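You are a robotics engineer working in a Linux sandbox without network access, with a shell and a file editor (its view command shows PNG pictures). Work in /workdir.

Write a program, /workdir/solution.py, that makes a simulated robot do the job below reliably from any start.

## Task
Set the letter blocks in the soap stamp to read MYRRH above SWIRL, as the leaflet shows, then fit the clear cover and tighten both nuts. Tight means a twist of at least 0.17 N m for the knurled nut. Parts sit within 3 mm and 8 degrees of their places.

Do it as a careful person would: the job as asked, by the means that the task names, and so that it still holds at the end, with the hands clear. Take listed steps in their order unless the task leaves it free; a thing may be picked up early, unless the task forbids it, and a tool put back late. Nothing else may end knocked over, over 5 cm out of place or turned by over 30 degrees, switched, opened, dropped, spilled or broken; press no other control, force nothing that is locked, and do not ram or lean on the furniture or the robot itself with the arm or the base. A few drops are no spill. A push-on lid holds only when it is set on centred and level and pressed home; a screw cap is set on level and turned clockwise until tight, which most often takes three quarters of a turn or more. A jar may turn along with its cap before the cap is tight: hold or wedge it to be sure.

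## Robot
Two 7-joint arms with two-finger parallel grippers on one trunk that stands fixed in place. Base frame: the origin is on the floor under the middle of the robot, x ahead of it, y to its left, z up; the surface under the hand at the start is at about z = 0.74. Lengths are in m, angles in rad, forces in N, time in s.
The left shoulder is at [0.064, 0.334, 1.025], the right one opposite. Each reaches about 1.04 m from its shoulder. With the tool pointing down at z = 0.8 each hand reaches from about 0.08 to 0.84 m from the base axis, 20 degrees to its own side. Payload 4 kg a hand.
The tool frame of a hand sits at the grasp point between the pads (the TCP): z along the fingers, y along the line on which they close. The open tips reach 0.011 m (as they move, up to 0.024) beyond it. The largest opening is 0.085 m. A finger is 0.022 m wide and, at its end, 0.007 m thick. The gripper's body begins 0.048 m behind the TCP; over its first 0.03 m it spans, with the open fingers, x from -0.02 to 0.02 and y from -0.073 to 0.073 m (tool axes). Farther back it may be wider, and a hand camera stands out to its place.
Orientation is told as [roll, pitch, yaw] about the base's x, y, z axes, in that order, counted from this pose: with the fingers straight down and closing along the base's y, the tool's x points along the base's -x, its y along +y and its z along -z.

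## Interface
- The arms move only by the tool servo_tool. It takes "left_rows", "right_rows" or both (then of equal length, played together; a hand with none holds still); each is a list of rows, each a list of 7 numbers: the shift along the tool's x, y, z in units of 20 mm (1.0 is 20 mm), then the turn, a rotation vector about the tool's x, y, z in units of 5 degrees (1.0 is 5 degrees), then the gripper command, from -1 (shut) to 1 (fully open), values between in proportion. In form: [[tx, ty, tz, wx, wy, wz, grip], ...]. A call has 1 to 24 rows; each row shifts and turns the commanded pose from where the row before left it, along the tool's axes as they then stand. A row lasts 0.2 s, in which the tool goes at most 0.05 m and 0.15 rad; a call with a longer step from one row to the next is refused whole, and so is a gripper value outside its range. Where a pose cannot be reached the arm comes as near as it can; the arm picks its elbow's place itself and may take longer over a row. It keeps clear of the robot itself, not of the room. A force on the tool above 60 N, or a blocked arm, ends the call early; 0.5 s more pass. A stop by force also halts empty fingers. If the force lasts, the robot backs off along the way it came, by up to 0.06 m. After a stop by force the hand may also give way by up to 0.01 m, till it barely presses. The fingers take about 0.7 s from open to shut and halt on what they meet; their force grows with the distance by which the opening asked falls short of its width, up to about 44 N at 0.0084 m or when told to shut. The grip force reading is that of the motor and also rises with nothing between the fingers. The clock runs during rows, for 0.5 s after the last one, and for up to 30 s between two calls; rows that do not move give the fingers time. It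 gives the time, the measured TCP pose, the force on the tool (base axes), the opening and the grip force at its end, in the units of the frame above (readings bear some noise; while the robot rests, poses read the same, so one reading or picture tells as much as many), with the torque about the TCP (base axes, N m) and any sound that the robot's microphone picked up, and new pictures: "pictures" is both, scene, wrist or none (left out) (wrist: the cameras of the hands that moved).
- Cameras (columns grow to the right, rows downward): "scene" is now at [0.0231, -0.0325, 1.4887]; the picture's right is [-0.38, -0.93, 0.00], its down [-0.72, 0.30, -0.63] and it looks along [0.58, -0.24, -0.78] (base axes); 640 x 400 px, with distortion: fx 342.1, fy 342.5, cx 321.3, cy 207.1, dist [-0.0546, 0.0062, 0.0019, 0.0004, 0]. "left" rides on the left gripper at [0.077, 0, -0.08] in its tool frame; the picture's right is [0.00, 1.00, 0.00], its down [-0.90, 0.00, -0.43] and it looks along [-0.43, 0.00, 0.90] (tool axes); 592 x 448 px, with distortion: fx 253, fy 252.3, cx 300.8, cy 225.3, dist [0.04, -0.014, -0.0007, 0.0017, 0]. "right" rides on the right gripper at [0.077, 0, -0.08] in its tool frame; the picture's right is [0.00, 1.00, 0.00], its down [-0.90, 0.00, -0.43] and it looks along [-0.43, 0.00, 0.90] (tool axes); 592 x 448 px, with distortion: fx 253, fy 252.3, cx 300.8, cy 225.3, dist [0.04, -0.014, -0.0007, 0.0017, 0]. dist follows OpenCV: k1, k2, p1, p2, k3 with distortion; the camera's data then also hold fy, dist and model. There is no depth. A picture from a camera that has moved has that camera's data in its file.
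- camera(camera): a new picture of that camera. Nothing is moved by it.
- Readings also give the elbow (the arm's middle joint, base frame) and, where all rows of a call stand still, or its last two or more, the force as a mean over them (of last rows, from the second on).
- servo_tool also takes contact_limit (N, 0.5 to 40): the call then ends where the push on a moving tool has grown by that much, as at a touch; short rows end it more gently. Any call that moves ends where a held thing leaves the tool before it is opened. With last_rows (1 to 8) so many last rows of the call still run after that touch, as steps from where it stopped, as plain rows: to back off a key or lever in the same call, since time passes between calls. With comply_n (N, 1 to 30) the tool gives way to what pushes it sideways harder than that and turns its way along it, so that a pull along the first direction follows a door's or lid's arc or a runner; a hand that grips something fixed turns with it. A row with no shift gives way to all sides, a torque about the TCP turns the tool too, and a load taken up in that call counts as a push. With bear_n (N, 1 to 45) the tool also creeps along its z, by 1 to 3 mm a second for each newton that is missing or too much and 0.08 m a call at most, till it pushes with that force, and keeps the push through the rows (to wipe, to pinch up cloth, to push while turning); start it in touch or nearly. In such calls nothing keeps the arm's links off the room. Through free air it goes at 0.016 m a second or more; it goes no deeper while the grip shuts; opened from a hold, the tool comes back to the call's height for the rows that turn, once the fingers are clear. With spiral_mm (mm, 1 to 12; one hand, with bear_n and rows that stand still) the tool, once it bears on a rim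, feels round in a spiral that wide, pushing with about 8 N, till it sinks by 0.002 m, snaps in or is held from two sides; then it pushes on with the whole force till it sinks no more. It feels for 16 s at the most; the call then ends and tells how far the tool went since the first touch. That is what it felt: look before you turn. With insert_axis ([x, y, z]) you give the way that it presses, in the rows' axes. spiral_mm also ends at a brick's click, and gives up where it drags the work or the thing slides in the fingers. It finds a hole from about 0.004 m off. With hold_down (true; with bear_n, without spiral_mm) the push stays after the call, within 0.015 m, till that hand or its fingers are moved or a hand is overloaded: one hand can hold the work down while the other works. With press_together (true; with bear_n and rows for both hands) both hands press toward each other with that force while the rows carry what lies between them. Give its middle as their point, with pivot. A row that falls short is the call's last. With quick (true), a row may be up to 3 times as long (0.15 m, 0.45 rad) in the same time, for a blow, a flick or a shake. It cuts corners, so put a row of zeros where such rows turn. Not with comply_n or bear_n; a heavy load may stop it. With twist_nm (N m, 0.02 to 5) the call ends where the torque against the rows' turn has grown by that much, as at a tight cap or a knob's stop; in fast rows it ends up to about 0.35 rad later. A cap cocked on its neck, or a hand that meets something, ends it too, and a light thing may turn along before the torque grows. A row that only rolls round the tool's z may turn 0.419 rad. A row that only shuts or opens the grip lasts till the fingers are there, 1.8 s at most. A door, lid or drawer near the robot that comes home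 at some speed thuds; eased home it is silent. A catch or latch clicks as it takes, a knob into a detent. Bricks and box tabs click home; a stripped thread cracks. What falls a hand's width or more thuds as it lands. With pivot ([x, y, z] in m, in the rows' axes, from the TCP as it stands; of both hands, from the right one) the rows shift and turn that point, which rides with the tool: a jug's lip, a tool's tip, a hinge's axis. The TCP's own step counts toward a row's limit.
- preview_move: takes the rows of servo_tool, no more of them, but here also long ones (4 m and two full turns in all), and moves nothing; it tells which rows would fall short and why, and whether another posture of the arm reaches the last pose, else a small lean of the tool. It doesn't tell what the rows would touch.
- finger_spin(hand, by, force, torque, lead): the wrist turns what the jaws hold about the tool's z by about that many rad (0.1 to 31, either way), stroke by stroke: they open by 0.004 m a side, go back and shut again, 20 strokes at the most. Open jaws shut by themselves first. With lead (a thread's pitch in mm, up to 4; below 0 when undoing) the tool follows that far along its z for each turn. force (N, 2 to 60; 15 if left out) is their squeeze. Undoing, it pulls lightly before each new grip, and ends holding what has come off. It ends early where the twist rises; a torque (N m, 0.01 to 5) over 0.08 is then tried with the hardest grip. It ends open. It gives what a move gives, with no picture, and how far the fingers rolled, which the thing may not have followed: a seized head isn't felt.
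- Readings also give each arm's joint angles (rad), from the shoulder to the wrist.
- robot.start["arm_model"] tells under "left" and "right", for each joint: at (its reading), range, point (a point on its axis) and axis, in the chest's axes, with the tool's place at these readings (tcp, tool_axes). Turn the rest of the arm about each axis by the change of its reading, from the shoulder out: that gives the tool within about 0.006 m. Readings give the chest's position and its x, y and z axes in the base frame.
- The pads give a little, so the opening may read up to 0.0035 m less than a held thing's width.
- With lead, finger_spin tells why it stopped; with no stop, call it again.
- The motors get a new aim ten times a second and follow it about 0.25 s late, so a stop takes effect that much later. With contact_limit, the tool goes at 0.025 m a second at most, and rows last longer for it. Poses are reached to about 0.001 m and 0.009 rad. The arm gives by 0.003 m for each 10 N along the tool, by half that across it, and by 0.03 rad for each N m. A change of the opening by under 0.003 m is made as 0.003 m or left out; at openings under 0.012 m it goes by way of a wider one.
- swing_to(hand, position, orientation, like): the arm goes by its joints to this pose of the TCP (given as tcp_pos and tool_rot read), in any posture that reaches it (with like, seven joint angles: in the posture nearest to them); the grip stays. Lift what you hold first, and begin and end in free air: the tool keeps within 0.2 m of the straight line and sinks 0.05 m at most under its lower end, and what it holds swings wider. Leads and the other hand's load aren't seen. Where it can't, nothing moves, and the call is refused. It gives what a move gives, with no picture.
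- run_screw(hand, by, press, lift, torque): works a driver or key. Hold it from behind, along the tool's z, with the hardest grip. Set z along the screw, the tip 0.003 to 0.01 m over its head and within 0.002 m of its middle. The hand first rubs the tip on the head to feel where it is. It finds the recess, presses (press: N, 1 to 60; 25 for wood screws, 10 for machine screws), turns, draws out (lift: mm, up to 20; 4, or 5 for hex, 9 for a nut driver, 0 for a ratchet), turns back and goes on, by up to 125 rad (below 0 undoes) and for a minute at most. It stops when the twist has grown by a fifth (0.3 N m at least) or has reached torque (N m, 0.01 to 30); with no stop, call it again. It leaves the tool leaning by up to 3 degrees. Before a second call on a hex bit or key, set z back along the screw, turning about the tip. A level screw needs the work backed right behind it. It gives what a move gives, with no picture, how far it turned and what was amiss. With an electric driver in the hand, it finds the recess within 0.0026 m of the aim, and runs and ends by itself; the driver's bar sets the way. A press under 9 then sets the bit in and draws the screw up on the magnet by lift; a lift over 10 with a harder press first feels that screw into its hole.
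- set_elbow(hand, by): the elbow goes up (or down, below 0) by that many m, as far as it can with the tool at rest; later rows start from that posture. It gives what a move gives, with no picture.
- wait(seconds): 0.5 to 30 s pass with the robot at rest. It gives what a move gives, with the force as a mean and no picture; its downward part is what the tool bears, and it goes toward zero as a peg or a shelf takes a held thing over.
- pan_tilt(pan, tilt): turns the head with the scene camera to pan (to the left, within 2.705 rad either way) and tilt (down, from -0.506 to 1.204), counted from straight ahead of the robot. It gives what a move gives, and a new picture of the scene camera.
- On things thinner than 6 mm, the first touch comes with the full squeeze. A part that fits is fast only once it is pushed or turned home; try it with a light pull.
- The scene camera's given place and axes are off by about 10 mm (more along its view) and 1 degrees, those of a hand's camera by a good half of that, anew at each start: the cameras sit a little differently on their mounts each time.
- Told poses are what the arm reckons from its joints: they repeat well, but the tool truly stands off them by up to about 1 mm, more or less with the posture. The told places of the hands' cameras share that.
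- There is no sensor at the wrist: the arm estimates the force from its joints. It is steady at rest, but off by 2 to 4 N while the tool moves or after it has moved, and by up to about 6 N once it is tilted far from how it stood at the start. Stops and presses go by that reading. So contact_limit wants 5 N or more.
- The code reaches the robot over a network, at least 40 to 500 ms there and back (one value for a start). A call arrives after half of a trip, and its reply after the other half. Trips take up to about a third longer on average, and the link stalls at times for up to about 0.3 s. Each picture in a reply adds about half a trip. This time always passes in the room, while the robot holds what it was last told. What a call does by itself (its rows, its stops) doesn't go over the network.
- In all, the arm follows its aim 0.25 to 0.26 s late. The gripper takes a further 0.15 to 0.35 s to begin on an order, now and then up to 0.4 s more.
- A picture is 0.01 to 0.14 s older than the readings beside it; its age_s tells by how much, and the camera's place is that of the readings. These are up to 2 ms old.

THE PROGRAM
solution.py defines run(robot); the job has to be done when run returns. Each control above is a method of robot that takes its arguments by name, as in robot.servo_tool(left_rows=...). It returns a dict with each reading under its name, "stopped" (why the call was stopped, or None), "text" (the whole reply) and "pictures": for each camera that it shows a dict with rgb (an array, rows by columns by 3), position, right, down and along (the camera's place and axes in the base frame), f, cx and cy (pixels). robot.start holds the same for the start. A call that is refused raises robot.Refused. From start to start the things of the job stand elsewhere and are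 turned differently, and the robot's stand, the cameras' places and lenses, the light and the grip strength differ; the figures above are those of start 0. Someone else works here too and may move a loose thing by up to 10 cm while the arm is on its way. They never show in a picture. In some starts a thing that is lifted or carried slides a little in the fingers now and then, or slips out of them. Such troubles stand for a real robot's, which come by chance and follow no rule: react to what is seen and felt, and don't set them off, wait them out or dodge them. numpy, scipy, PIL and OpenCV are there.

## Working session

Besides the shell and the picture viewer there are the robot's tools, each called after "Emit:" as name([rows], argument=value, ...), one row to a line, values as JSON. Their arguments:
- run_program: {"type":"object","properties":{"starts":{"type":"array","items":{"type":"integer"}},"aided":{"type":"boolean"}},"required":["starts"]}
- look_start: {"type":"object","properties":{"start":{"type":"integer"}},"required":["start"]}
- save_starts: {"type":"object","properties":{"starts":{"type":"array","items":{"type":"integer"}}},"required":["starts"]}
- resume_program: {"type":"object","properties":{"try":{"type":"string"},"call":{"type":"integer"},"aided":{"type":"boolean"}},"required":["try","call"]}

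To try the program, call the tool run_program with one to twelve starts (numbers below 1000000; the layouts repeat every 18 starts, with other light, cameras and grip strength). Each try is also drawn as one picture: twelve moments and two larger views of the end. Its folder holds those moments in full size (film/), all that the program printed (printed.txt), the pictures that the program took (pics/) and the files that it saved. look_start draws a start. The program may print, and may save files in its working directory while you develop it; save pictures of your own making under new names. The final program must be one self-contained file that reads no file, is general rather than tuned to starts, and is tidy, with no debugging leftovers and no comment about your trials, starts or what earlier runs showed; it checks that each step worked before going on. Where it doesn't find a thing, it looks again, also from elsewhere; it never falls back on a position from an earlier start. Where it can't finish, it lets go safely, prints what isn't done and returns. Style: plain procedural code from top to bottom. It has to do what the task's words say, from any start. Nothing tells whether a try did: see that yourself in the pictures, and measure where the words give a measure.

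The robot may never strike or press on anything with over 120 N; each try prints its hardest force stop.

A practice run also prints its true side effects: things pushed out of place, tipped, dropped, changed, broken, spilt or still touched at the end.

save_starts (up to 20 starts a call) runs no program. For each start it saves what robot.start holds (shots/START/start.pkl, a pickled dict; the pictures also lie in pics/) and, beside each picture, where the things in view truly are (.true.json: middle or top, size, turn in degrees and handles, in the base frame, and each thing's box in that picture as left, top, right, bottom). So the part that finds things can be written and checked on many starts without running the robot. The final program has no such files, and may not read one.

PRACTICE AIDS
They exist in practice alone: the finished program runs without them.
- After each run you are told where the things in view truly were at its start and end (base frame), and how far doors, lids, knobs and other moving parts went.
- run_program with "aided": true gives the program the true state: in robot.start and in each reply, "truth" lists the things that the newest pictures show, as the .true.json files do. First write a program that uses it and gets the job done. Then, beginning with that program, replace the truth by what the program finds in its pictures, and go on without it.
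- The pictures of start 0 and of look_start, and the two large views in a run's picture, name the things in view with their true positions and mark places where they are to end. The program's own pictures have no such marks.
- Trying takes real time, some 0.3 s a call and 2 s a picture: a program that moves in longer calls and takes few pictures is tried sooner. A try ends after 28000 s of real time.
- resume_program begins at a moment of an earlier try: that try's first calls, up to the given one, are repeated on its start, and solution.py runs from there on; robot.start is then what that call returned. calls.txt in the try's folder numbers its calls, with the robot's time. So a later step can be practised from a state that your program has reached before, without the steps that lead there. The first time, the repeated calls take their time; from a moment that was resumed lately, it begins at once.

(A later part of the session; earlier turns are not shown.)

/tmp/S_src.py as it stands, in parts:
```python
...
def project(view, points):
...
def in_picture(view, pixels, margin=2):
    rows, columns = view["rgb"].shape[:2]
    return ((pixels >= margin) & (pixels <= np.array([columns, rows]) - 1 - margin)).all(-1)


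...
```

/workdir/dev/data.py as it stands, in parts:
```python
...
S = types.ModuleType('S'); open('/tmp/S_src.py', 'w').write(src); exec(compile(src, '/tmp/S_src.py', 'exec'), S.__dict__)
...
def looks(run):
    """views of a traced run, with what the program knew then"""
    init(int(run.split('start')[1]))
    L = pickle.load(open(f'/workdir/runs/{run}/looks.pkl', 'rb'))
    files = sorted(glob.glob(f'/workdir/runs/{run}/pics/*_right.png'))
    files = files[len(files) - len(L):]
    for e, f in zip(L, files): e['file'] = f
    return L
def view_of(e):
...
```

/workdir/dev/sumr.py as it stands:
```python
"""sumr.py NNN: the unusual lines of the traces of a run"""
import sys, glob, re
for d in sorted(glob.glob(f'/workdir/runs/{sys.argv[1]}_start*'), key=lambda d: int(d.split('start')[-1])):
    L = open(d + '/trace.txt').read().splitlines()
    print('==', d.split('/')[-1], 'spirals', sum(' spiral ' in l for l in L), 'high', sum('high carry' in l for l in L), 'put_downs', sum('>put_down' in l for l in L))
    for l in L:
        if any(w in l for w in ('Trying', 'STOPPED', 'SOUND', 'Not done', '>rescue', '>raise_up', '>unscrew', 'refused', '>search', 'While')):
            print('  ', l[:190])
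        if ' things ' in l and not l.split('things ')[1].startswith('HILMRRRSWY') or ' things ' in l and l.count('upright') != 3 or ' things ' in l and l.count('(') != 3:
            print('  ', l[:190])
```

Emit:
run_program(starts=[8,9,10,11,12,13,14,15,16,17])

```text
start 8: the program ran to its end; ended at 1095 s after 315 calls; force stops 0; side effects: none; picture: runs/032_start8/film.png
truly, at the start (base frame, m): stamp body middle [0.599, -0.263, 0.768], turned -95.0 degrees; letter m block middle [0.752, -0.098, 0.754], turned 63.0 degrees; letter y block middle [0.413, -0.401, 0.754], turned -148.0 degrees; letter r block middle [0.751, -0.469, 0.754], turned -76.0 degrees; letter r block middle [0.518, -0.375, 0.754], turned -79.0 degrees; letter h block middle [0.739, -0.422, 0.754], turned -157.0 degrees; letter s block middle [0.482, -0.503, 0.754], turned -69.0 degrees; letter w block middle [0.439, -0.551, 0.754], turned 148.0 degrees; letter i block middle [0.78, -0.273, 0.754], turned -31.0 degrees; letter r block middle [0.719, -0.523, 0.754], turned 36.0 degrees; letter l block middle [0.499, -0.007, 0.754], turned 5.0 degrees; stamp cover middle [0.706, -0.268, 0.755], turned -98.0 degrees; knurled nut middle [0.778, -0.224, 0.748], turned -108.0 degrees; knurled nut middle [0.492, -0.248, 0.748], turned -33.0 degrees; letter u block middle [0.61, -0.432, 0.759], turned -90.0 degrees; letter holder middle [0.638, -0.455, 0.748], turned -90.0 degrees
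truly, at the end (base frame, m): stamp body middle [0.385, -0.22, 0.768], turned 90.0 degrees; letter m block middle [0.367, -0.254, 0.76], turned 90.0 degrees; letter y block middle [0.367, -0.237, 0.76], turned 90.0 degrees; letter r block middle [0.367, -0.204, 0.76], turned 90.0 degrees; letter r block middle [0.367, -0.22, 0.76], turned 90.0 degrees; letter h block middle [0.367, -0.188, 0.76], turned 90.0 degrees; letter s block middle [0.403, -0.253, 0.76], turned 90.0 degrees; letter w block middle [0.403, -0.237, 0.76], turned 90.0 degrees; letter i block middle [0.403, -0.221, 0.76], turned 90.0 degrees; letter r block middle [0.403, -0.204, 0.76], turned 90.0 degrees; letter l block middle [0.403, -0.188, 0.76], turned 90.0 degrees; stamp cover middle [0.385, -0.22, 0.79], turned 90.0 degrees; knurled nut middle [0.385, -0.278, 0.791], turned 99.0 degrees; knurled nut middle [0.385, -0.162, 0.791], turned -44.0 degrees; spacer ring middle [0.546, 0.22, 0.745], turned -90.0 degrees; spacer ring middle [0.541, 0.163, 0.745], turned -90.0 degrees
1087 Done: the stamp reads MYRRH above SWIRL, the cover is on and both nuts are tight.

start 9: the program ran to its end; ended at 1027 s after 296 calls; force stops 0; side effects: none; picture: runs/032_start9/film.png
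truly, at the start (base frame, m): stamp body middle [0.368, -0.115, 0.768], turned -113.0 degrees; letter m block middle [0.6, -0.272, 0.754], turned 94.0 degrees; letter y block middle [0.566, -0.627, 0.754], turned 127.0 degrees; letter r block middle [0.65, -0.197, 0.754], turned 169.0 degrees; letter r block middle [0.545, -0.185, 0.754], turned 163.0 degrees; letter h block middle [0.427, 0.026, 0.754], turned 77.0 degrees; letter s block middle [0.554, -0.312, 0.754], turned -68.0 degrees; letter w block middle [0.707, -0.521, 0.754], turned 127.0 degrees; letter i block middle [0.673, -0.277, 0.754], turned -32.0 degrees; letter r block middle [0.389, -0.583, 0.754], turned 105.0 degrees; letter l block middle [0.477, -0.061, 0.754], turned -67.0 degrees; stamp cover middle [0.391, -0.411, 0.755], turned -105.0 degrees; knurled nut middle [0.587, -0.221, 0.748], turned 117.0 degrees; knurled nut middle [0.469, -0.22, 0.748], turned -69.0 degrees; letter o block middle [0.56, -0.114, 0.759], turned -90.0 degrees; letter n block middle [0.56, -0.068, 0.759], turned -90.0 degrees
truly, at the end (base frame, m): stamp body middle [0.385, -0.221, 0.768], turned 90.0 degrees; letter m block middle [0.367, -0.253, 0.76], turned 90.0 degrees; letter y block middle [0.367, -0.237, 0.76], turned 90.0 degrees; letter r block middle [0.367, -0.204, 0.76], turned 90.0 degrees; letter r block middle [0.367, -0.221, 0.76], turned 90.0 degrees; letter h block middle [0.367, -0.188, 0.76], turned 90.0 degrees; letter s block middle [0.403, -0.254, 0.76], turned 90.0 degrees; letter w block middle [0.403, -0.237, 0.76], turned 90.0 degrees; letter i block middle [0.403, -0.221, 0.76], turned 90.0 degrees; letter r block middle [0.403, -0.204, 0.76], turned 90.0 degrees; letter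 l block middle [0.403, -0.188, 0.76], turned 90.0 degrees; stamp cover middle [0.384, -0.221, 0.79], turned 90.0 degrees; knurled nut middle [0.385, -0.279, 0.791], turned -73.0 degrees; knurled nut middle [0.385, -0.163, 0.791], turned -70.0 degrees; spacer ring middle [0.496, 0.22, 0.745], turned -90.0 degrees; letter u block middle [0.56, -0.432, 0.759], turned -90.0 degrees
378 Trying again to fit the cover: the fingers did not close on the part as they should.
1019 Done: the stamp reads MYRRH above SWIRL, the cover is on and both nuts are tight.

start 10: the program ran to its end; ended at 1168 s after 328 calls; force stops 0; side effects: none; picture: runs/032_start10/film.png
truly, at the start (base frame, m): stamp body middle [0.668, -0.225, 0.768], turned -85.0 degrees; letter m block middle [0.661, 0.082, 0.754], turned -22.0 degrees; letter y block middle [0.573, -0.256, 0.754], turned 165.0 degrees; letter r block middle [0.84, -0.174, 0.754], turned -127.0 degrees; letter r block middle [0.553, -0.171, 0.754], turned 179.0 degrees; letter h block middle [0.529, 0.062, 0.754], turned -170.0 degrees; letter s block middle [0.602, -0.425, 0.754], turned 49.0 degrees; letter w block middle [0.545, -0.462, 0.754], turned 46.0 degrees; letter i block middle [0.655, -0.337, 0.754], turned -153.0 degrees; letter r block middle [0.718, -0.593, 0.754], turned 27.0 degrees; letter l block middle [0.773, -0.081, 0.754], turned -64.0 degrees; stamp cover middle [0.763, -0.25, 0.755], turned -87.0 degrees; knurled nut middle [0.476, -0.057, 0.748], turned 168.0 degrees; knurled nut middle [0.847, -0.096, 0.748], turned -94.0 degrees; letter u block middle [0.66, -0.432, 0.759], turned -90.0 degrees; letter n block middle [0.66, -0.068, 0.759], turned -90.0 degrees
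truly, at the end (base frame, m): stamp body middle [0.386, -0.219, 0.768], turned 90.0 degrees; letter m block middle [0.367, -0.252, 0.76], turned 90.0 degrees; letter y block middle [0.367, -0.235, 0.76], turned 90.0 degrees; letter r block middle [0.368, -0.202, 0.76], turned 90.0 degrees; letter r block middle [0.367, -0.219, 0.76], turned 90.0 degrees; letter h block middle [0.368, -0.186, 0.76], turned 89.0 degrees; letter s block middle [0.403, -0.252, 0.76], turned 90.0 degrees; letter w block middle [0.403, -0.235, 0.76], turned 90.0 degrees; letter i block middle [0.403, -0.219, 0.76], turned 90.0 degrees; letter r block middle [0.404, -0.203, 0.76], turned 90.0 degrees; letter l block middle [0.404, -0.186, 0.76], turned 89.0 degrees; stamp cover middle [0.386, -0.219, 0.79], turned 89.0 degrees; knurled nut middle [0.386, -0.161, 0.791], turned 164.0 degrees; knurled nut middle [0.385, -0.277, 0.791], turned 81.0 degrees; spacer ring middle [0.596, 0.22, 0.745], turned -90.0 degrees; spacer ring middle [0.591, 0.163, 0.745], turned -90.0 degrees
1160 Done: the stamp reads MYRRH above SWIRL, the cover is on and both nuts are tight.

start 11: the program ran to its end; ended at 1111 s after 337 calls; force stops 0; side effects: none; picture: runs/032_start11/film.png
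truly, at the start (base frame, m): stamp body middle [0.588, -0.3, 0.768], turned -90.0 degrees; letter m block middle [0.744, -0.122, 0.754], turned 21.0 degrees; letter y block middle [0.787, -0.312, 0.754], turned 67.0 degrees; letter r block middle [0.648, -0.295, 0.754], turned -9.0 degrees; letter r block middle [0.481, -0.298, 0.754], turned 63.0 degrees; letter h block middle [0.472, -0.091, 0.754], turned 177.0 degrees; letter s block middle [0.751, -0.474, 0.754], turned 2.0 degrees; letter w block middle [0.55, -0.621, 0.754], turned -32.0 degrees; letter i block middle [0.546, -0.46, 0.754], turned -147.0 degrees; letter r block middle [0.796, -0.252, 0.754], turned 152.0 degrees; letter l block middle [0.505, -0.181, 0.754], turned 100.0 degrees; stamp cover middle [0.713, -0.3, 0.755], turned -87.0 degrees; knurled nut middle [0.784, -0.168, 0.748], turned -74.0 degrees; knurled nut middle [0.552, -0.407, 0.748], turned -43.0 degrees; letter t block middle [0.61, -0.436, 0.759], turned -90.0 degrees; letter u block middle [0.61, -0.482, 0.759], turned -90.0 degrees
truly, at the end (base frame, m): stamp body middle [0.385, -0.22, 0.768], turned 89.0 degrees; letter m block middle [0.366, -0.252, 0.76], turned 89.0 degrees; letter y block middle [0.366, -0.236, 0.76], turned 89.0 degrees; letter r block middle [0.367, -0.22, 0.76], turned 89.0 degrees; letter r block middle [0.367, -0.203, 0.76], turned 89.0 degrees; letter h block middle [0.367, -0.187, 0.76], turned 89.0 degrees; letter s block middle [0.402, -0.253, 0.76], turned 89.0 degrees; letter w block middle [0.402, -0.236, 0.76], turned 89.0 degrees; letter i block middle [0.403, -0.22, 0.76], turned 89.0 degrees; letter r block middle [0.403, -0.203, 0.76], turned 89.0 degrees; letter l block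 middle [0.403, -0.187, 0.76], turned 89.0 degrees; stamp cover middle [0.385, -0.22, 0.79], turned 89.0 degrees; knurled nut middle [0.384, -0.278, 0.791], turned 134.0 degrees; knurled nut middle [0.386, -0.162, 0.791], turned -44.0 degrees; spacer ring middle [0.546, 0.17, 0.745], turned -90.0 degrees; letter t block middle [0.61, -0.436, 0.759], turned -90.0 degrees
1103 Done: the stamp reads MYRRH above SWIRL, the cover is on and both nuts are tight.

start 12: the program ran to its end; ended at 1090 s after 299 calls; force stops 0; side effects: none; picture: runs/032_start12/film.png
truly, at the start (base frame, m): stamp body middle [0.437, -0.246, 0.768], turned 141.0 degrees; letter m block middle [0.46, -0.078, 0.754], turned 164.0 degrees; letter y block middle [0.591, -0.595, 0.754], turned 87.0 degrees; letter r block middle [0.609, -0.167, 0.754], turned 164.0 degrees; letter r block middle [0.571, -0.637, 0.754], turned -77.0 degrees; letter h block middle [0.521, 0.076, 0.754], turned -120.0 degrees; letter s block middle [0.464, -0.543, 0.754], turned 67.0 degrees; letter w block middle [0.488, -0.348, 0.754], turned -166.0 degrees; letter i block middle [0.682, -0.173, 0.754], turned 156.0 degrees; letter r block middle [0.666, -0.463, 0.754], turned 66.0 degrees; letter l block middle [0.513, -0.093, 0.754], turned 15.0 degrees; stamp cover middle [0.64, -0.26, 0.755], turned 18.0 degrees; knurled nut middle [0.691, -0.116, 0.748], turned 64.0 degrees; knurled nut middle [0.713, -0.447, 0.748], turned -63.0 degrees; letter n block middle [0.56, -0.068, 0.759], turned -90.0 degrees; letter o block middle [0.56, -0.114, 0.759], turned -90.0 degrees
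truly, at the end (base frame, m): stamp body middle [0.386, -0.22, 0.768], turned -90.0 degrees; letter m block middle [0.404, -0.187, 0.76], turned -90.0 degrees; letter y block middle [0.404, -0.204, 0.76], turned -90.0 degrees; letter r block middle [0.404, -0.22, 0.76], turned -90.0 degrees; letter r block middle [0.367, -0.237, 0.76], turned -90.0 degrees; letter h block middle [0.404, -0.253, 0.76], turned -90.0 degrees; letter s block middle [0.367, -0.187, 0.76], turned -90.0 degrees; letter w block middle [0.368, -0.204, 0.76], turned -90.0 degrees; letter i block middle [0.368, -0.22, 0.76], turned -90.0 degrees; letter r block middle [0.404, -0.237, 0.76], turned -90.0 degrees; letter l block middle [0.368, -0.253, 0.76], turned -90.0 degrees; stamp cover middle [0.386, -0.219, 0.79], turned 90.0 degrees; knurled nut middle [0.385, -0.162, 0.791], turned 63.0 degrees; knurled nut middle [0.386, -0.278, 0.791], turned 117.0 degrees; spacer ring middle [0.496, 0.22, 0.745], turned -90.0 degrees; letter u block middle [0.56, -0.432, 0.759], turned -90.0 degrees
316 Trying again to set I in socket 8: the fingers did not close on the part as they should.
1082 Done: the stamp reads MYRRH above SWIRL, the cover is on and both nuts are tight.

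start 13: the program ran to its end; ended at 1062 s after 316 calls; force stops 0; side effects: none; picture: runs/032_start13/film.png
truly, at the start (base frame, m): stamp body middle [0.435, -0.223, 0.768], turned -132.0 degrees; letter m block middle [0.747, -0.009, 0.754], turned -26.0 degrees; letter y block middle [0.461, -0.469, 0.754], turned 32.0 degrees; letter r block middle [0.494, -0.345, 0.754], turned 176.0 degrees; letter r block middle [0.721, -0.457, 0.754], turned -68.0 degrees; letter h block middle [0.791, -0.002, 0.754], turned -150.0 degrees; letter s block middle [0.635, -0.587, 0.754], turned -60.0 degrees; letter w block middle [0.494, -0.533, 0.754], turned -146.0 degrees; letter i block middle [0.537, -0.287, 0.754], turned 15.0 degrees; letter r block middle [0.496, -0.062, 0.754], turned -61.0 degrees; letter l block middle [0.708, -0.033, 0.754], turned -131.0 degrees; stamp cover middle [0.637, -0.244, 0.755], turned 47.0 degrees; knurled nut middle [0.421, -0.059, 0.748], turned 130.0 degrees; knurled nut middle [0.692, -0.37, 0.748], turned 115.0 degrees; dowelled rail middle [0.578, 0.37, 0.799], turned -90.0 degrees; dish slat middle [0.508, 0.57, 0.744], turned -87.0 degrees
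truly, at the end (base frame, m): stamp body middle [0.385, -0.221, 0.768], turned 90.0 degrees; letter m block middle [0.367, -0.254, 0.76], turned 90.0 degrees; letter y block middle [0.367, -0.238, 0.76], turned 90.0 degrees; letter r block middle [0.367, -0.221, 0.76], turned 89.0 degrees; letter r block middle [0.403, -0.205, 0.76], turned 90.0 degrees; letter h block middle [0.367, -0.188, 0.76], turned 90.0 degrees; letter s block middle [0.403, -0.254, 0.76], turned 90.0 degrees; letter w block middle [0.403, -0.237, 0.76], turned 90.0 degrees; letter i block middle [0.403, -0.221, 0.76], turned 90.0 degrees; letter r block middle [0.367, -0.204, 0.76], turned 90.0 degrees; letter l block middle [0.403, -0.188, 0.76], turned 90.0 degrees; stamp cover middle [0.386, -0.221, 0.79], turned -90.0 degrees; knurled nut middle [0.385, -0.163, 0.791], turned 133.0 degrees; knurled nut middle [0.385, -0.279, 0.791], turned -76.0 degrees; spacer ring middle [0.496, 0.22, 0.745], turned -90.0 degrees; letter u block middle [0.56, -0.432, 0.759], turned -90.0 degrees
384 Trying again to set R in socket 9: the part slipped out of the fingers.
1054 Done: the stamp reads MYRRH above SWIRL, the cover is on and both nuts are tight.

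start 14: the program ran to its end; ended at 1062 s after 337 calls; force stops 0; side effects: none; picture: runs/032_start14/film.png
truly, at the start (base frame, m): stamp body middle [0.486, -0.232, 0.768], turned 51.0 degrees; letter m block middle [0.511, -0.337, 0.754], turned -25.0 degrees; letter y block middle [0.548, -0.359, 0.754], turned -12.0 degrees; letter r block middle [0.535, -0.455, 0.754], turned 54.0 degrees; letter r block middle [0.788, -0.598, 0.754], turned 171.0 degrees; letter h block middle [0.72, -0.244, 0.754], turned -160.0 degrees; letter s block middle [0.521, -0.616, 0.754], turned 53.0 degrees; letter w block middle [0.739, -0.674, 0.754], turned 23.0 degrees; letter i block middle [0.674, -0.009, 0.754], turned -65.0 degrees; letter r block middle [0.508, -0.671, 0.754], turned -128.0 degrees; letter l block middle [0.719, -0.07, 0.754], turned 8.0 degrees; stamp cover middle [0.669, -0.353, 0.755], turned 144.0 degrees; knurled nut middle [0.784, -0.382, 0.748], turned 73.0 degrees; knurled nut middle [0.729, -0.542, 0.748], turned -152.0 degrees; letter u block middle [0.61, -0.532, 0.759], turned -90.0 degrees; letter t block middle [0.61, -0.486, 0.759], turned -90.0 degrees
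truly, at the end (base frame, m): stamp body middle [0.385, -0.22, 0.768], turned -91.0 degrees; letter m block middle [0.367, -0.252, 0.76], turned 89.0 degrees; letter y block middle [0.367, -0.236, 0.76], turned 89.0 degrees; letter r block middle [0.368, -0.219, 0.76], turned 89.0 degrees; letter r block middle [0.403, -0.203, 0.76], turned 89.0 degrees; letter h block middle [0.368, -0.186, 0.76], turned 89.0 degrees; letter s block middle [0.403, -0.253, 0.76], turned 88.0 degrees; letter w block middle [0.403, -0.236, 0.76], turned 89.0 degrees; letter i block middle [0.403, -0.22, 0.76], turned 89.0 degrees; letter r block middle [0.368, -0.203, 0.76], turned 89.0 degrees; letter l block middle [0.404, -0.187, 0.76], turned 89.0 degrees; stamp cover middle [0.386, -0.22, 0.79], turned 89.0 degrees; knurled nut middle [0.386, -0.162, 0.791], turned 100.0 degrees; knurled nut middle [0.385, -0.278, 0.791], turned 15.0 degrees; letter t block middle [0.61, -0.486, 0.759], turned -90.0 degrees; dowelled rail middle [0.628, 0.27, 0.799], turned -90.0 degrees
1054 Done: the stamp reads MYRRH above SWIRL, the cover is on and both nuts are tight.

start 15: the program ran to its end; ended at 1076 s after 313 calls; force stops 0; side effects: none; picture: runs/032_start15/film.png
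truly, at the start (base frame, m): stamp body middle [0.542, -0.356, 0.768], turned -90.0 degrees; letter m block middle [0.669, -0.123, 0.754], turned 48.0 degrees; letter y block middle [0.711, -0.476, 0.754], turned 41.0 degrees; letter r block middle [0.68, -0.523, 0.754], turned 160.0 degrees; letter r block middle [0.387, -0.523, 0.754], turned 113.0 degrees; letter h block middle [0.724, -0.257, 0.754], turned -167.0 degrees; letter s block middle [0.592, -0.716, 0.754], turned 133.0 degrees; letter w block middle [0.447, -0.271, 0.754], turned -153.0 degrees; letter i block middle [0.406, -0.252, 0.754], turned -141.0 degrees; letter r block middle [0.409, -0.307, 0.754], turned -176.0 degrees; letter l block middle [0.505, -0.204, 0.754], turned -22.0 degrees; stamp cover middle [0.65, -0.325, 0.755], turned -85.0 degrees; knurled nut middle [0.432, -0.177, 0.748], turned 157.0 degrees; knurled nut middle [0.432, -0.541, 0.748], turned -165.0 degrees; letter u block middle [0.56, -0.532, 0.759], turned -90.0 degrees; letter t block middle [0.56, -0.486, 0.759], turned -90.0 degrees
truly, at the end (base frame, m): stamp body middle [0.384, -0.22, 0.768], turned 90.0 degrees; letter m block middle [0.366, -0.253, 0.76], turned 90.0 degrees; letter y block middle [0.366, -0.237, 0.76], turned 90.0 degrees; letter r block middle [0.366, -0.221, 0.76], turned 89.0 degrees; letter r block middle [0.402, -0.204, 0.76], turned 90.0 degrees; letter h block middle [0.365, -0.187, 0.76], turned 90.0 degrees; letter s block middle [0.402, -0.254, 0.76], turned 90.0 degrees; letter w block middle [0.402, -0.237, 0.76], turned 90.0 degrees; letter i block middle [0.402, -0.22, 0.76], turned 90.0 degrees; letter r block middle [0.365, -0.204, 0.76], turned 90.0 degrees; letter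 l block middle [0.401, -0.187, 0.76], turned 90.0 degrees; stamp cover middle [0.384, -0.221, 0.79], turned 90.0 degrees; knurled nut middle [0.384, -0.162, 0.791], turned 124.0 degrees; knurled nut middle [0.384, -0.278, 0.791], turned 12.0 degrees; letter t block middle [0.56, -0.486, 0.759], turned -90.0 degrees; dowelled rail middle [0.578, 0.27, 0.799], turned -90.0 degrees
1068 Done: the stamp reads MYRRH above SWIRL, the cover is on and both nuts are tight.

start 16: the program ran to its end; ended at 1044 s after 312 calls; force stops 0; side effects: none; picture: runs/032_start16/film.png
truly, at the start (base frame, m): stamp body middle [0.579, -0.259, 0.768], turned -97.0 degrees; letter m block middle [0.551, -0.098, 0.754], turned 48.0 degrees; letter y block middle [0.558, -0.477, 0.754], turned 76.0 degrees; letter r block middle [0.635, -0.613, 0.754], turned 110.0 degrees; letter r block middle [0.477, -0.304, 0.754], turned -29.0 degrees; letter h block middle [0.721, -0.014, 0.754], turned 82.0 degrees; letter s block middle [0.487, -0.486, 0.754], turned 84.0 degrees; letter w block middle [0.425, -0.351, 0.754], turned -106.0 degrees; letter i block middle [0.751, -0.457, 0.754], turned 85.0 degrees; letter r block middle [0.497, -0.233, 0.754], turned 162.0 degrees; letter l block middle [0.738, -0.053, 0.754], turned -167.0 degrees; stamp cover middle [0.714, -0.26, 0.755], turned -94.0 degrees; knurled nut middle [0.739, -0.121, 0.748], turned -96.0 degrees; knurled nut middle [0.685, -0.606, 0.748], turned -66.0 degrees; letter n block middle [0.61, -0.068, 0.759], turned -90.0 degrees; letter o block middle [0.61, -0.114, 0.759], turned -90.0 degrees
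truly, at the end (base frame, m): stamp body middle [0.385, -0.22, 0.768], turned 90.0 degrees; letter m block middle [0.367, -0.253, 0.76], turned 90.0 degrees; letter y block middle [0.367, -0.237, 0.76], turned 90.0 degrees; letter r block middle [0.403, -0.204, 0.76], turned 90.0 degrees; letter r block middle [0.367, -0.204, 0.76], turned 89.0 degrees; letter h block middle [0.367, -0.188, 0.76], turned 90.0 degrees; letter s block middle [0.403, -0.253, 0.76], turned 89.0 degrees; letter w block middle [0.403, -0.237, 0.76], turned 90.0 degrees; letter i block middle [0.403, -0.221, 0.76], turned 90.0 degrees; letter r block middle [0.367, -0.22, 0.76], turned 89.0 degrees; letter l block middle [0.403, -0.188, 0.76], turned 89.0 degrees; stamp cover middle [0.385, -0.22, 0.79], turned 90.0 degrees; knurled nut middle [0.385, -0.162, 0.791], turned -96.0 degrees; knurled nut middle [0.385, -0.278, 0.791], turned 112.0 degrees; spacer ring middle [0.546, 0.22, 0.745], turned -90.0 degrees; spacer ring middle [0.541, 0.163, 0.745], turned -90.0 degrees
1036 Done: the stamp reads MYRRH above SWIRL, the cover is on and both nuts are tight.

start 17: the program ran to its end; ended at 1166 s after 506 calls; force stops 0; side effects: none; picture: runs/032_start17/film.png
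truly, at the start (base frame, m): stamp body middle [0.549, -0.294, 0.768], turned -99.0 degrees; letter m block middle [0.474, -0.075, 0.754], turned -93.0 degrees; letter y block middle [0.728, -0.659, 0.754], turned -99.0 degrees; letter r block middle [0.423, -0.316, 0.754], turned 114.0 degrees; letter r block middle [0.461, -0.641, 0.754], turned 8.0 degrees; letter h block middle [0.448, -0.235, 0.754], turned 157.0 degrees; letter s block middle [0.368, -0.459, 0.754], turned 6.0 degrees; letter w block middle [0.471, -0.346, 0.754], turned -80.0 degrees; letter i block middle [0.727, -0.418, 0.754], turned -175.0 degrees; letter r block middle [0.414, -0.176, 0.754], turned 22.0 degrees; letter l block middle [0.436, 0.023, 0.754], turned 92.0 degrees; stamp cover middle [0.69, -0.3, 0.755], turned -112.0 degrees; knurled nut middle [0.357, -0.139, 0.748], turned 80.0 degrees; knurled nut middle [0.466, -0.439, 0.748], turned -171.0 degrees; letter u block middle [0.56, -0.482, 0.759], turned -90.0 degrees; spacer ring middle [0.491, 0.113, 0.745], turned -90.0 degrees
truly, at the end (base frame, m): stamp body middle [0.385, -0.261, 0.768], turned -92.0 degrees; letter m block middle [0.403, -0.229, 0.76], turned -92.0 degrees; letter y block middle [0.403, -0.245, 0.76], turned -92.0 degrees; letter r block middle [0.402, -0.262, 0.76], turned -92.0 degrees; letter r block middle [0.366, -0.277, 0.76], turned -92.0 degrees; letter h block middle [0.401, -0.294, 0.76], turned -92.0 degrees; letter s block middle [0.367, -0.228, 0.76], turned -92.0 degrees; letter w block middle [0.367, -0.244, 0.76], turned -92.0 degrees; letter i block middle [0.366, -0.26, 0.76], turned -92.0 degrees; letter r block middle [0.402, -0.278, 0.76], turned -92.0 degrees; letter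 l block middle [0.366, -0.293, 0.76], turned -92.0 degrees; stamp cover middle [0.385, -0.262, 0.79], turned -93.0 degrees; knurled nut middle [0.382, -0.319, 0.791], turned 77.0 degrees; knurled nut middle [0.466, -0.439, 0.748], turned -171.0 degrees; letter t block middle [0.56, -0.436, 0.759], turned -90.0 degrees; letter u block middle [0.56, -0.482, 0.759], turned -90.0 degrees
396 Trying again to fit the cover: the part slipped out of the fingers.
472 Trying again to tighten nut 1: the part slipped out of the fingers.
514 Trying again to tighten nut 1: the fingers met something on their way down.
594 Trying again to tighten nut 1: the nut did not come tight on the cover.
774 Trying again to tighten nut 1: the nut did not come tight on the cover.
1160 Not done, as a nut was not found. Still to do: tighten nut 1, and the steps after it.
```

```bash
cd /workdir && python3 dev/sumr.py 032; grep -h " left 0" runs/032_*/trace.txt | awk '{printf "%s ", $NF}'
```

```text
== 032_start8 spirals 2 high 0 put_downs 5
== 032_start9 spirals 2 high 0 put_downs 2
     377.6 Trying again to fit the cover: the fingers did not close on the part as they should.
     382.3 >search ('find_stamp', array([ 0.369, -0.115,  0.758]))
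== 032_start10 spirals 0 high 0 put_downs 6
     890.1 >search ('gather', array([ 0.585, -0.1  ,  0.756]))
== 032_start11 spirals 0 high 0 put_downs 6
     840.5 >search ('gather', array([ 0.585, -0.24 ,  0.756]))
== 032_start12 spirals 1 high 0 put_downs 2
     316.2 Trying again to set I in socket 8: the fingers did not close on the part as they should.
     326.8 >search ('find_stamp', array([ 0.437, -0.245,  0.758]))
== 032_start13 spirals 0 high 0 put_downs 4
     380.7 STOPPED stopped in row 13 (right hand): the held thing left the tool; the commanded pose is now the measured one [0.6329, -0.5715, 0.8008]
     383.8 Trying again to set R in socket 9: the part slipped out of the fingers.
     389.9 >search ('find_stamp', array([ 0.435, -0.223,  0.758]))
== 032_start14 spirals 3 high 0 put_downs 6
     502.9 >search ('gather', array([ 0.585, -0.38 ,  0.756]))
== 032_start15 spirals 1 high 0 put_downs 2
      69.3 things HILMRRRSWY AENOTU [('nut', 'upright'), ('cover', 'upright'), ('nut', 'upright'), ('nut', 'upright')]
     141.6 >search ('gather', array([ 0.409, -0.307,  0.768]))
== 032_start16 spirals 2 high 0 put_downs 4
== 032_start17 spirals 1 high 0 put_downs 2
      70.1 things HILMRRRSWY AENOTU [('cover', 'upright'), ('nut', 'upright'), ('nut', 'upright'), ('block', 'top')]
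     394.3 STOPPED stopped in row 6 (right hand): the held thing left the tool; the commanded pose is now the measured one [0.6263, -0.3087, 0.8232]
     396.1 Trying again to fit the cover: the part slipped out of the fingers.
     402.6 >search ('find_stamp', array([ 0.549, -0.294,  0.758]))
     470.1 STOPPED stopped in row 6 (right hand): the held thing left the tool; the commanded pose is now the measured one [0.4458, -0.3334, 0.8177]
     471.9 Trying again to tighten nut 1: the part slipped out of the fingers.
     478.1 >search ('find_stamp', array([ 0.386, -0.259,  0.758]))
     491.6 >raise_up nut  cone [ 0.4406 -0.3038  0.7527] 1 s0.77
     498.3 >raise_up nut  cone [ 0.4405 -0.3039  0.7527] 2 s0.76
     514.5 Trying again to tighten nut 1: the fingers met something on their way down.
     524.7 >search ('find_stamp', array([ 0.384, -0.26 ,  0.758]))
     573.0 STOPPED the grip shut on nothing [0.3825, -0.3193, 0.8201]
     593.8 >unscrew 
     593.8 Trying again to tighten nut 1: the nut did not come tight on the cover.
     612.1 >search ('find_stamp', array([ 0.385, -0.26 ,  0.758]))
     618.8 >raise_up nut  cone [ 0.4089 -0.358   0.7527] -148 s0.97
     774.5 >unscrew 
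     774.5 Trying again to tighten nut 1: the nut did not come tight on the cover.
     795.5 >search ('find_stamp', array([ 0.385, -0.26 ,  0.758]))
     804.5 >search ('gather', array([ 0.383, -0.318,  0.817]))
     916.4 >rescue ('nut', 0.0, array([ 0.38331697, -0.31802253,  0.81706367]))
     921.6 >rescue ('nut', 2.356194490192345, array([ 0.38331697, -0.31802253,  0.81706367]))
     923.0 >rescue ('nut', 4.71238898038469, array([ 0.38331697, -0.31802253,  0.81706367]))
     924.2 >rescue ('nut', 7.0685834705770345, array([ 0.38331697, -0.31802253,  0.81706367]))
     925.5 >search ('gather', array([ 0.383, -0.318,  0.817]))
    1033.5 >rescue ('nut', 0.0, array([ 0.38331697, -0.31802253,  0.81706367]))
    1038.9 >rescue ('nut', 2.356194490192345, array([ 0.38331697, -0.31802253,  0.81706367]))
    1040.3 >rescue ('nut', 4.71238898038469, array([ 0.38331697, -0.31802253,  0.81706367]))
    1041.6 >rescue ('nut', 7.0685834705770345, array([ 0.38331697, -0.31802253,  0.81706367]))
    1042.9 >search ('gather', array([ 0.383, -0.318,  0.817]))
    1150.6 >rescue ('nut', 0.0, array([ 0.38331697, -0.31802253,  0.81706367]))
    1155.8 >rescue ('nut', 2.356194490192345, array([ 0.38331697, -0.31802253,  0.81706367]))
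    1157.1 >rescue ('nut', 4.71238898038469, array([ 0.38331697, -0.31802253,  0.81706367]))
    1158.4 >rescue ('nut', 7.0685834705770345, array([ 0.38331697, -0.31802253,  0.81706367]))
    1159.7 Not done, as a nut was not found. Still to do: tighten nut 1, and the steps after it.
37.9 37.5 43.5 43.4 21.6 22.2 37.7 37.6 43.9 43.7 26.2 26.1 21.8 22.0 42.2 42.8 38.9 38.3 41.8 41.8 
```

```bash
cd /workdir && awk '$1>385 && $1<800' runs/032_start17/trace.txt | cut -c1-170; cat dev/t23.py; cat dev/data.py
```

```text
  394.3 STOPPED stopped in row 6 (right hand): the held thing left the tool; the commanded pose is now the measured one [0.6263, -0.3087, 0.8232]
  396.1 Trying again to fit the cover: the part slipped out of the fingers.
  402.6 >search ('find_stamp', array([ 0.549, -0.294,  0.758]))
  405.6 >fit_cover 
  408.1 refit 1.0 126 [0.     0.0001]
  408.1 check 0 ('M', 0.95, array([-0., -0.,  0.]))
  408.1 check 1 ('Y', 0.97, array([-0.1,  0.2,  0. ]))
  408.1 check 2 ('R', 0.97, array([-0.2, -0.1,  0. ]))
  408.1 check 3 ('R', 0.97, array([-0.2, -0.1,  0. ]))
  408.1 check 4 ('H', 0.97, array([-0.2,  0.1,  0. ]))
  408.1 check 5 ('S', 0.96, array([0. , 0.2, 0. ]))
  408.1 check 6 ('W', 0.95, array([-0. ,  0.2,  0. ]))
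  408.1 check 7 ('I', 0.97, array([0. , 0.1, 0. ]))
  408.1 check 8 ('R', 0.97, array([0.4, 0.2, 0. ]))
  408.1 check 9 ('L', 0.96, array([-0.2,  0.2,  0. ]))
  408.1 >take cover  upright [ 0.655  -0.3015  0.746 ] -112 s0.92 turn 0.00 lean 0.00 room 0.037
  422.7 carried 10 [ 0.4  0.4 -0.4] 0.004 z 0.843 0.843 [-0.1  0.  -0.1  0.   0.1 -0.1 -0.1]
  422.7 refit 0.92 94 [0.0004 0.0016]
  423.9 above [ 0.6  0.  -0.4]
  428.2 down [0.9 0.3 0.3] [0.9, -1.6, 3.6]
  432.4 refit 0.98 99 [0.0004 0.0058]
  432.4 cover 0.92 [-0.6  0.4  0. ] 0.01
  432.4 >tighten_nut 
  432.4 >move_stamp (1, 'body  upright [ 0.549  -0.2945  0.758 ] -101 s1.00')
  432.4 >take body  upright [ 0.549  -0.2945  0.758 ] -101 s1.00 turn 0.00 lean 0.00 room 0.076
  435.8 refit 0.91 123 [0.0001 0.    ]
  441.3 >put_down body
  445.3 carried 14 [ 0.6  0.3 -0. ] 0.006 z 0.782 0.782 [-0.1  0.1 -0.1  0.   0.  -0.2 -0. ]
  453.4 >take nut  upright [ 0.3571 -0.1365  0.756 ] 0 s0.99 turn 4.19 lean 0.00 room 0.014
  470.1 STOPPED stopped in row 6 (right hand): the held thing left the tool; the commanded pose is now the measured one [0.4458, -0.3334, 0.8177]
  471.9 Trying again to tighten nut 1: the part slipped out of the fingers.
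  478.1 >search ('find_stamp', array([ 0.386, -0.259,  0.758]))
  484.1 >tighten_nut 
  484.1 >move_stamp (1, 'body  upright [ 0.386 -0.26   0.758] -90 s1.00')
  484.1 >take nut  upright [ 0.437  -0.3014  0.756 ] 0 s0.96 turn 3.14 lean 0.00 room 0.001
  491.6 >raise_up nut  cone [ 0.4406 -0.3038  0.7527] 1 s0.77
  494.3 >take nut  upright [ 0.4376 -0.302   0.756 ] 0 s0.88 turn 3.14 lean 0.00 room 0.002
  498.3 >raise_up nut  cone [ 0.4405 -0.3039  0.7527] 2 s0.76
  501.1 >take nut  cone [ 0.439  -0.304   0.7527] 138 s0.95 turn 3.14 lean 0.35 room 0.001
  514.5 Trying again to tighten nut 1: the fingers met something on their way down.
  524.7 >search ('find_stamp', array([ 0.384, -0.26 ,  0.758]))
  537.3 >tighten_nut 
  537.3 >move_stamp (1, 'body  upright [ 0.3844 -0.259   0.758 ] -91 s1.00')
  537.3 >take nut  upright [ 0.437  -0.3015  0.756 ] 0 s0.95 turn 0.00 lean 0.00 room 0.003
  558.6 carried 11 [ 0.3 -0.1 -0.3] 0.0 z 0.841 0.835 [ 0.1  0.1  0.1  0.1 -0.2 -0.2  0.2]
  558.6 refit 1.0 56 [0.0006 0.0019]
  569.5 left 0.0699 [2.3, 0.1, 1.4] 42.2
  569.5 refit 1.0 56 [0.0006 0.0018]
  570.7 above [0.2 0.6 0. ]
  573.0 down [-0.3 -0.6  4.9] [0.6, 0.8, 1.2]
  573.0 STOPPED the grip shut on nothing [0.3825, -0.3193, 0.8201]
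  593.8 spin 1.571 the grip shut on nothing [ 0.3825     -0.3193      0.81926143] -0.674 0.0
  593.8 >unscrew 
  593.8 Trying again to tighten nut 1: the nut did not come tight on the cover.
  612.1 >search ('find_stamp', array([ 0.385, -0.26 ,  0.758]))
  614.6 >tighten_nut 
  614.6 >move_stamp (1, 'body  upright [ 0.3849 -0.2603  0.758 ] -91 s1.00')
  614.6 >take nut  upright [ 0.4097 -0.3614  0.756 ] 0 s0.94 turn 4.71 lean 0.00 room 0.013
  618.8 >raise_up nut  cone [ 0.4089 -0.358   0.7527] -148 s0.97
  625.3 >take nut  upright [ 0.41   -0.3616  0.756 ] 0 s0.94 turn 1.57 lean 0.00 room 0.013
  641.1 carried 8 [0.3 0.2 0.1] 0.005 z 0.836 0.836 [ 0.1  0.1  0.2  0.1 -0.2 -0.1  0.2]
  641.1 refit 1.0 57 [0.001  0.0011]
  651.9 left 0.0699 [-0.3, 1.4, 1.1] 42.8
  651.9 refit 0.98 57 [0.0004 0.002 ]
  653.1 above [-0.4  0.4 -0.4]
  655.8 down [-0.2  0.2 -4.1] [0.7, 2.1, 1.2]
  714.7 spin 12.566 None [ 0.3821     -0.3184      0.81456143] -1.674 0.0376
  774.5 spin 12.566 None [ 0.3818     -0.318       0.81876143] -1.637 0.0207
  774.5 >unscrew 
  774.5 Trying again to tighten nut 1: the nut did not come tight on the cover.
  795.5 >search ('find_stamp', array([ 0.385, -0.26 ,  0.758]))
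from data import *
np.set_printoptions(suppress=True)
ims = []
for run in ('024_start0', '024_start1'):
    L = looks(run)
    for e in L:
        if not e['who'].startswith('take') or e['clock'] < 525 or not e['covered']: continue
        v = view_of(e); p = np.r_[e['tool'][0][:2], S.TABLE + S.NUT_HEIGHT]
        darkness = -np.log(v["rgb"].mean(2) + 0.15)
        spots = [b for b, _ in S.small_spots(v, darkness, S.TABLE + S.NUT_HEIGHT, 0.35, 80e-6) if S.flat_distance(b, p) < 0.01]
        bore = S.smooth(np.linalg.norm(S.plane_grid(7e-3, 7e-3, 0.25e-3), axis=2) > S.BORE_RADIUS, 3)
        score, place = S.best_match(v, v["rgb"].mean(2), lambda _: bore, (p, np.eye(3)), 0.004, [0], 0.25e-3)
        ring, middle = (S.rectify(v, v["rgb"], S.to_base(place, [S.drum(r, (0,))]))[0] for r in (9e-3, 1e-3))
        print(run, e['clock'], len(spots), round(score, 2), (np.ptp(ring.mean(0)) / ring.mean()).round(2), (ring.mean(1).std() / ring.mean()).round(2), (middle.mean() / ring.mean()).round(2), ring.mean().round(2), len([n for n in S.find_nuts(v) if S.flat_distance(n.place[0], p) < 0.01]))
        c = S.project(v, p).astype(int); ims.append(cv2.resize((v['rgb'][c[1] - 35:c[1] + 35, c[0] - 35:c[0] + 35] * 200).clip(0, 255).astype(np.uint8), None, fx=2, fy=2, interpolation=cv2.INTER_CUBIC))
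ims += [0 * ims[0]] * (-len(ims) % 8)
Image.fromarray(np.vstack([np.hstack(ims[i:i + 8]) for i in range(0, len(ims), 8)])).save('m.png')
import sys, json, glob, pickle, time, types
sys.path.insert(0, '/workdir/dev'); from lv import *
import os
src = ''.join(open(f).read() for f in sorted(glob.glob('/workdir/src/p*.py'))) + '\ndef log(*a): print(*a)\n'
S = types.ModuleType('S'); open('/tmp/S_src.py', 'w').write(src); exec(compile(src, '/tmp/S_src.py', 'exec'), S.__dict__)
class Rb: pass
def init(k=0):
    r = Rb(); r.start = pickle.load(open(f'/workdir/shots/{k % 18}/start.pkl', 'rb')); S.begin(r)
def load(run):
    init(int(run.split('start')[1]))
    L = json.load(open(f'/workdir/runs/{run}/log.json'))
    files = sorted(glob.glob(f'/workdir/runs/{run}/pics/*_right.png'))[1:]
    views = []
    for f, e in zip(files, L['log']):
        tool = (np.array(e['tool'][0]), np.array(e['tool'][1])); v = S.make_view(pic(f), [S.to_base(tool, s) for s in S.finger_solids(e['w'])]); v['tool'] = tool; v['tag'] = e['tag']; v['file'] = f; views.append(v)
    return views, L['things']
RUNS = sorted(os.path.basename(p) for p in glob.glob('/workdir/runs/*') if os.path.exists(p + '/log.json'))
def calibrated(run):
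    views, T = load(run)
    me, z, leaf = pickle.load(open(f'/workdir/runs/{run}/cal.pkl', 'rb'))
    me = np.r_[me, 0]
    S.state.errors, S.state.calibrated, S.state.leaflets = me, True, leaf
    return [S.aim_view(v, me) for v in views], T
def looks(run):
    """views of a traced run, with what the program knew then"""
    init(int(run.split('start')[1]))
    L = pickle.load(open(f'/workdir/runs/{run}/looks.pkl', 'rb'))
    files = sorted(glob.glob(f'/workdir/runs/{run}/pics/*_right.png'))
    files = files[len(files) - len(L):]
    for e, f in zip(L, files): e['file'] = f
    return L
def view_of(e):
    st = S.state
    st.calibrated = True
    st.body, st.filled, st.covered, st.nutted = e['body'], e['filled'], e['covered'], e['nutted']
    p = pic(e['file'])
    if 'errors' in e:
        st.errors, st.things, st.leaflets, st.load = e['errors'], list(e['things']), e['leaflets'], e['load']
        p['position'] = e['told'][0]; blinds = e['blinds']
    else:
        st.errors = np.r_[e['mount'], 0]; blinds = [S.to_base(e['tool'], s) for s in S.finger_solids(e['width'])]
    v = S.make_view(p, blinds); v['tool'] = e['tool']
    return v
```

```bash
cd /workdir/dev && cat > crop.py <<'EOF'
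"""crop.py run t0 t1 x y z [half]: crops round a point from the looks between two times"""
from data import *
run, t0, t1, x, y, z = sys.argv[1], *map(float, sys.argv[2:7]); h = int(sys.argv[7]) if len(sys.argv) > 7 else 45
ims = []
for e in looks(run):
    if t0 <= e['clock'] <= t1:
        v = view_of(e); c = S.project(v, np.array([x, y, z]))
        if not S.in_picture(v, c): continue
        im = np.pad((v['rgb'] * 190).clip(0, 255).astype(np.uint8), ((h, h), (h, h), (0, 0)))[int(c[1]):int(c[1]) + 2 * h, int(c[0]):int(c[0]) + 2 * h]
        im = cv2.resize(im, (220, 220), interpolation=cv2.INTER_CUBIC); cv2.putText(im, '%.0f %s' % (e['clock'], e['who'][:18]), (2, 12), 0, 0.42, (255, 255, 0)); ims.append(im)
ims = ims[:18]; n = min(6, len(ims)); ims += [0 * ims[0]] * (-len(ims) % n)
Image.fromarray(np.vstack([np.hstack(ims[i:i + n]) for i in range(0, len(ims), n)])).save('/tmp/v.png')
EOF
python3 crop.py 032_start17 450 560 0.438 -0.303 0.75 && cp /tmp/v.png /tmp/v1.png && python3 crop.py 032_start17 600 805 0.40 -0.345 0.76 70 && python3 -c "
import cv2; a=cv2.imread('/tmp/v1.png'); b=cv2.imread('/tmp/v.png'); w=max(a.shape[1],b.shape[1]); import numpy as np
cv2.imwrite('/tmp/v.png', np.vstack([np.pad(i,((0,0),(0,w-i.shape[1]),(0,0))) for i in (a,b)]))"
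```

```text
(no output)
```

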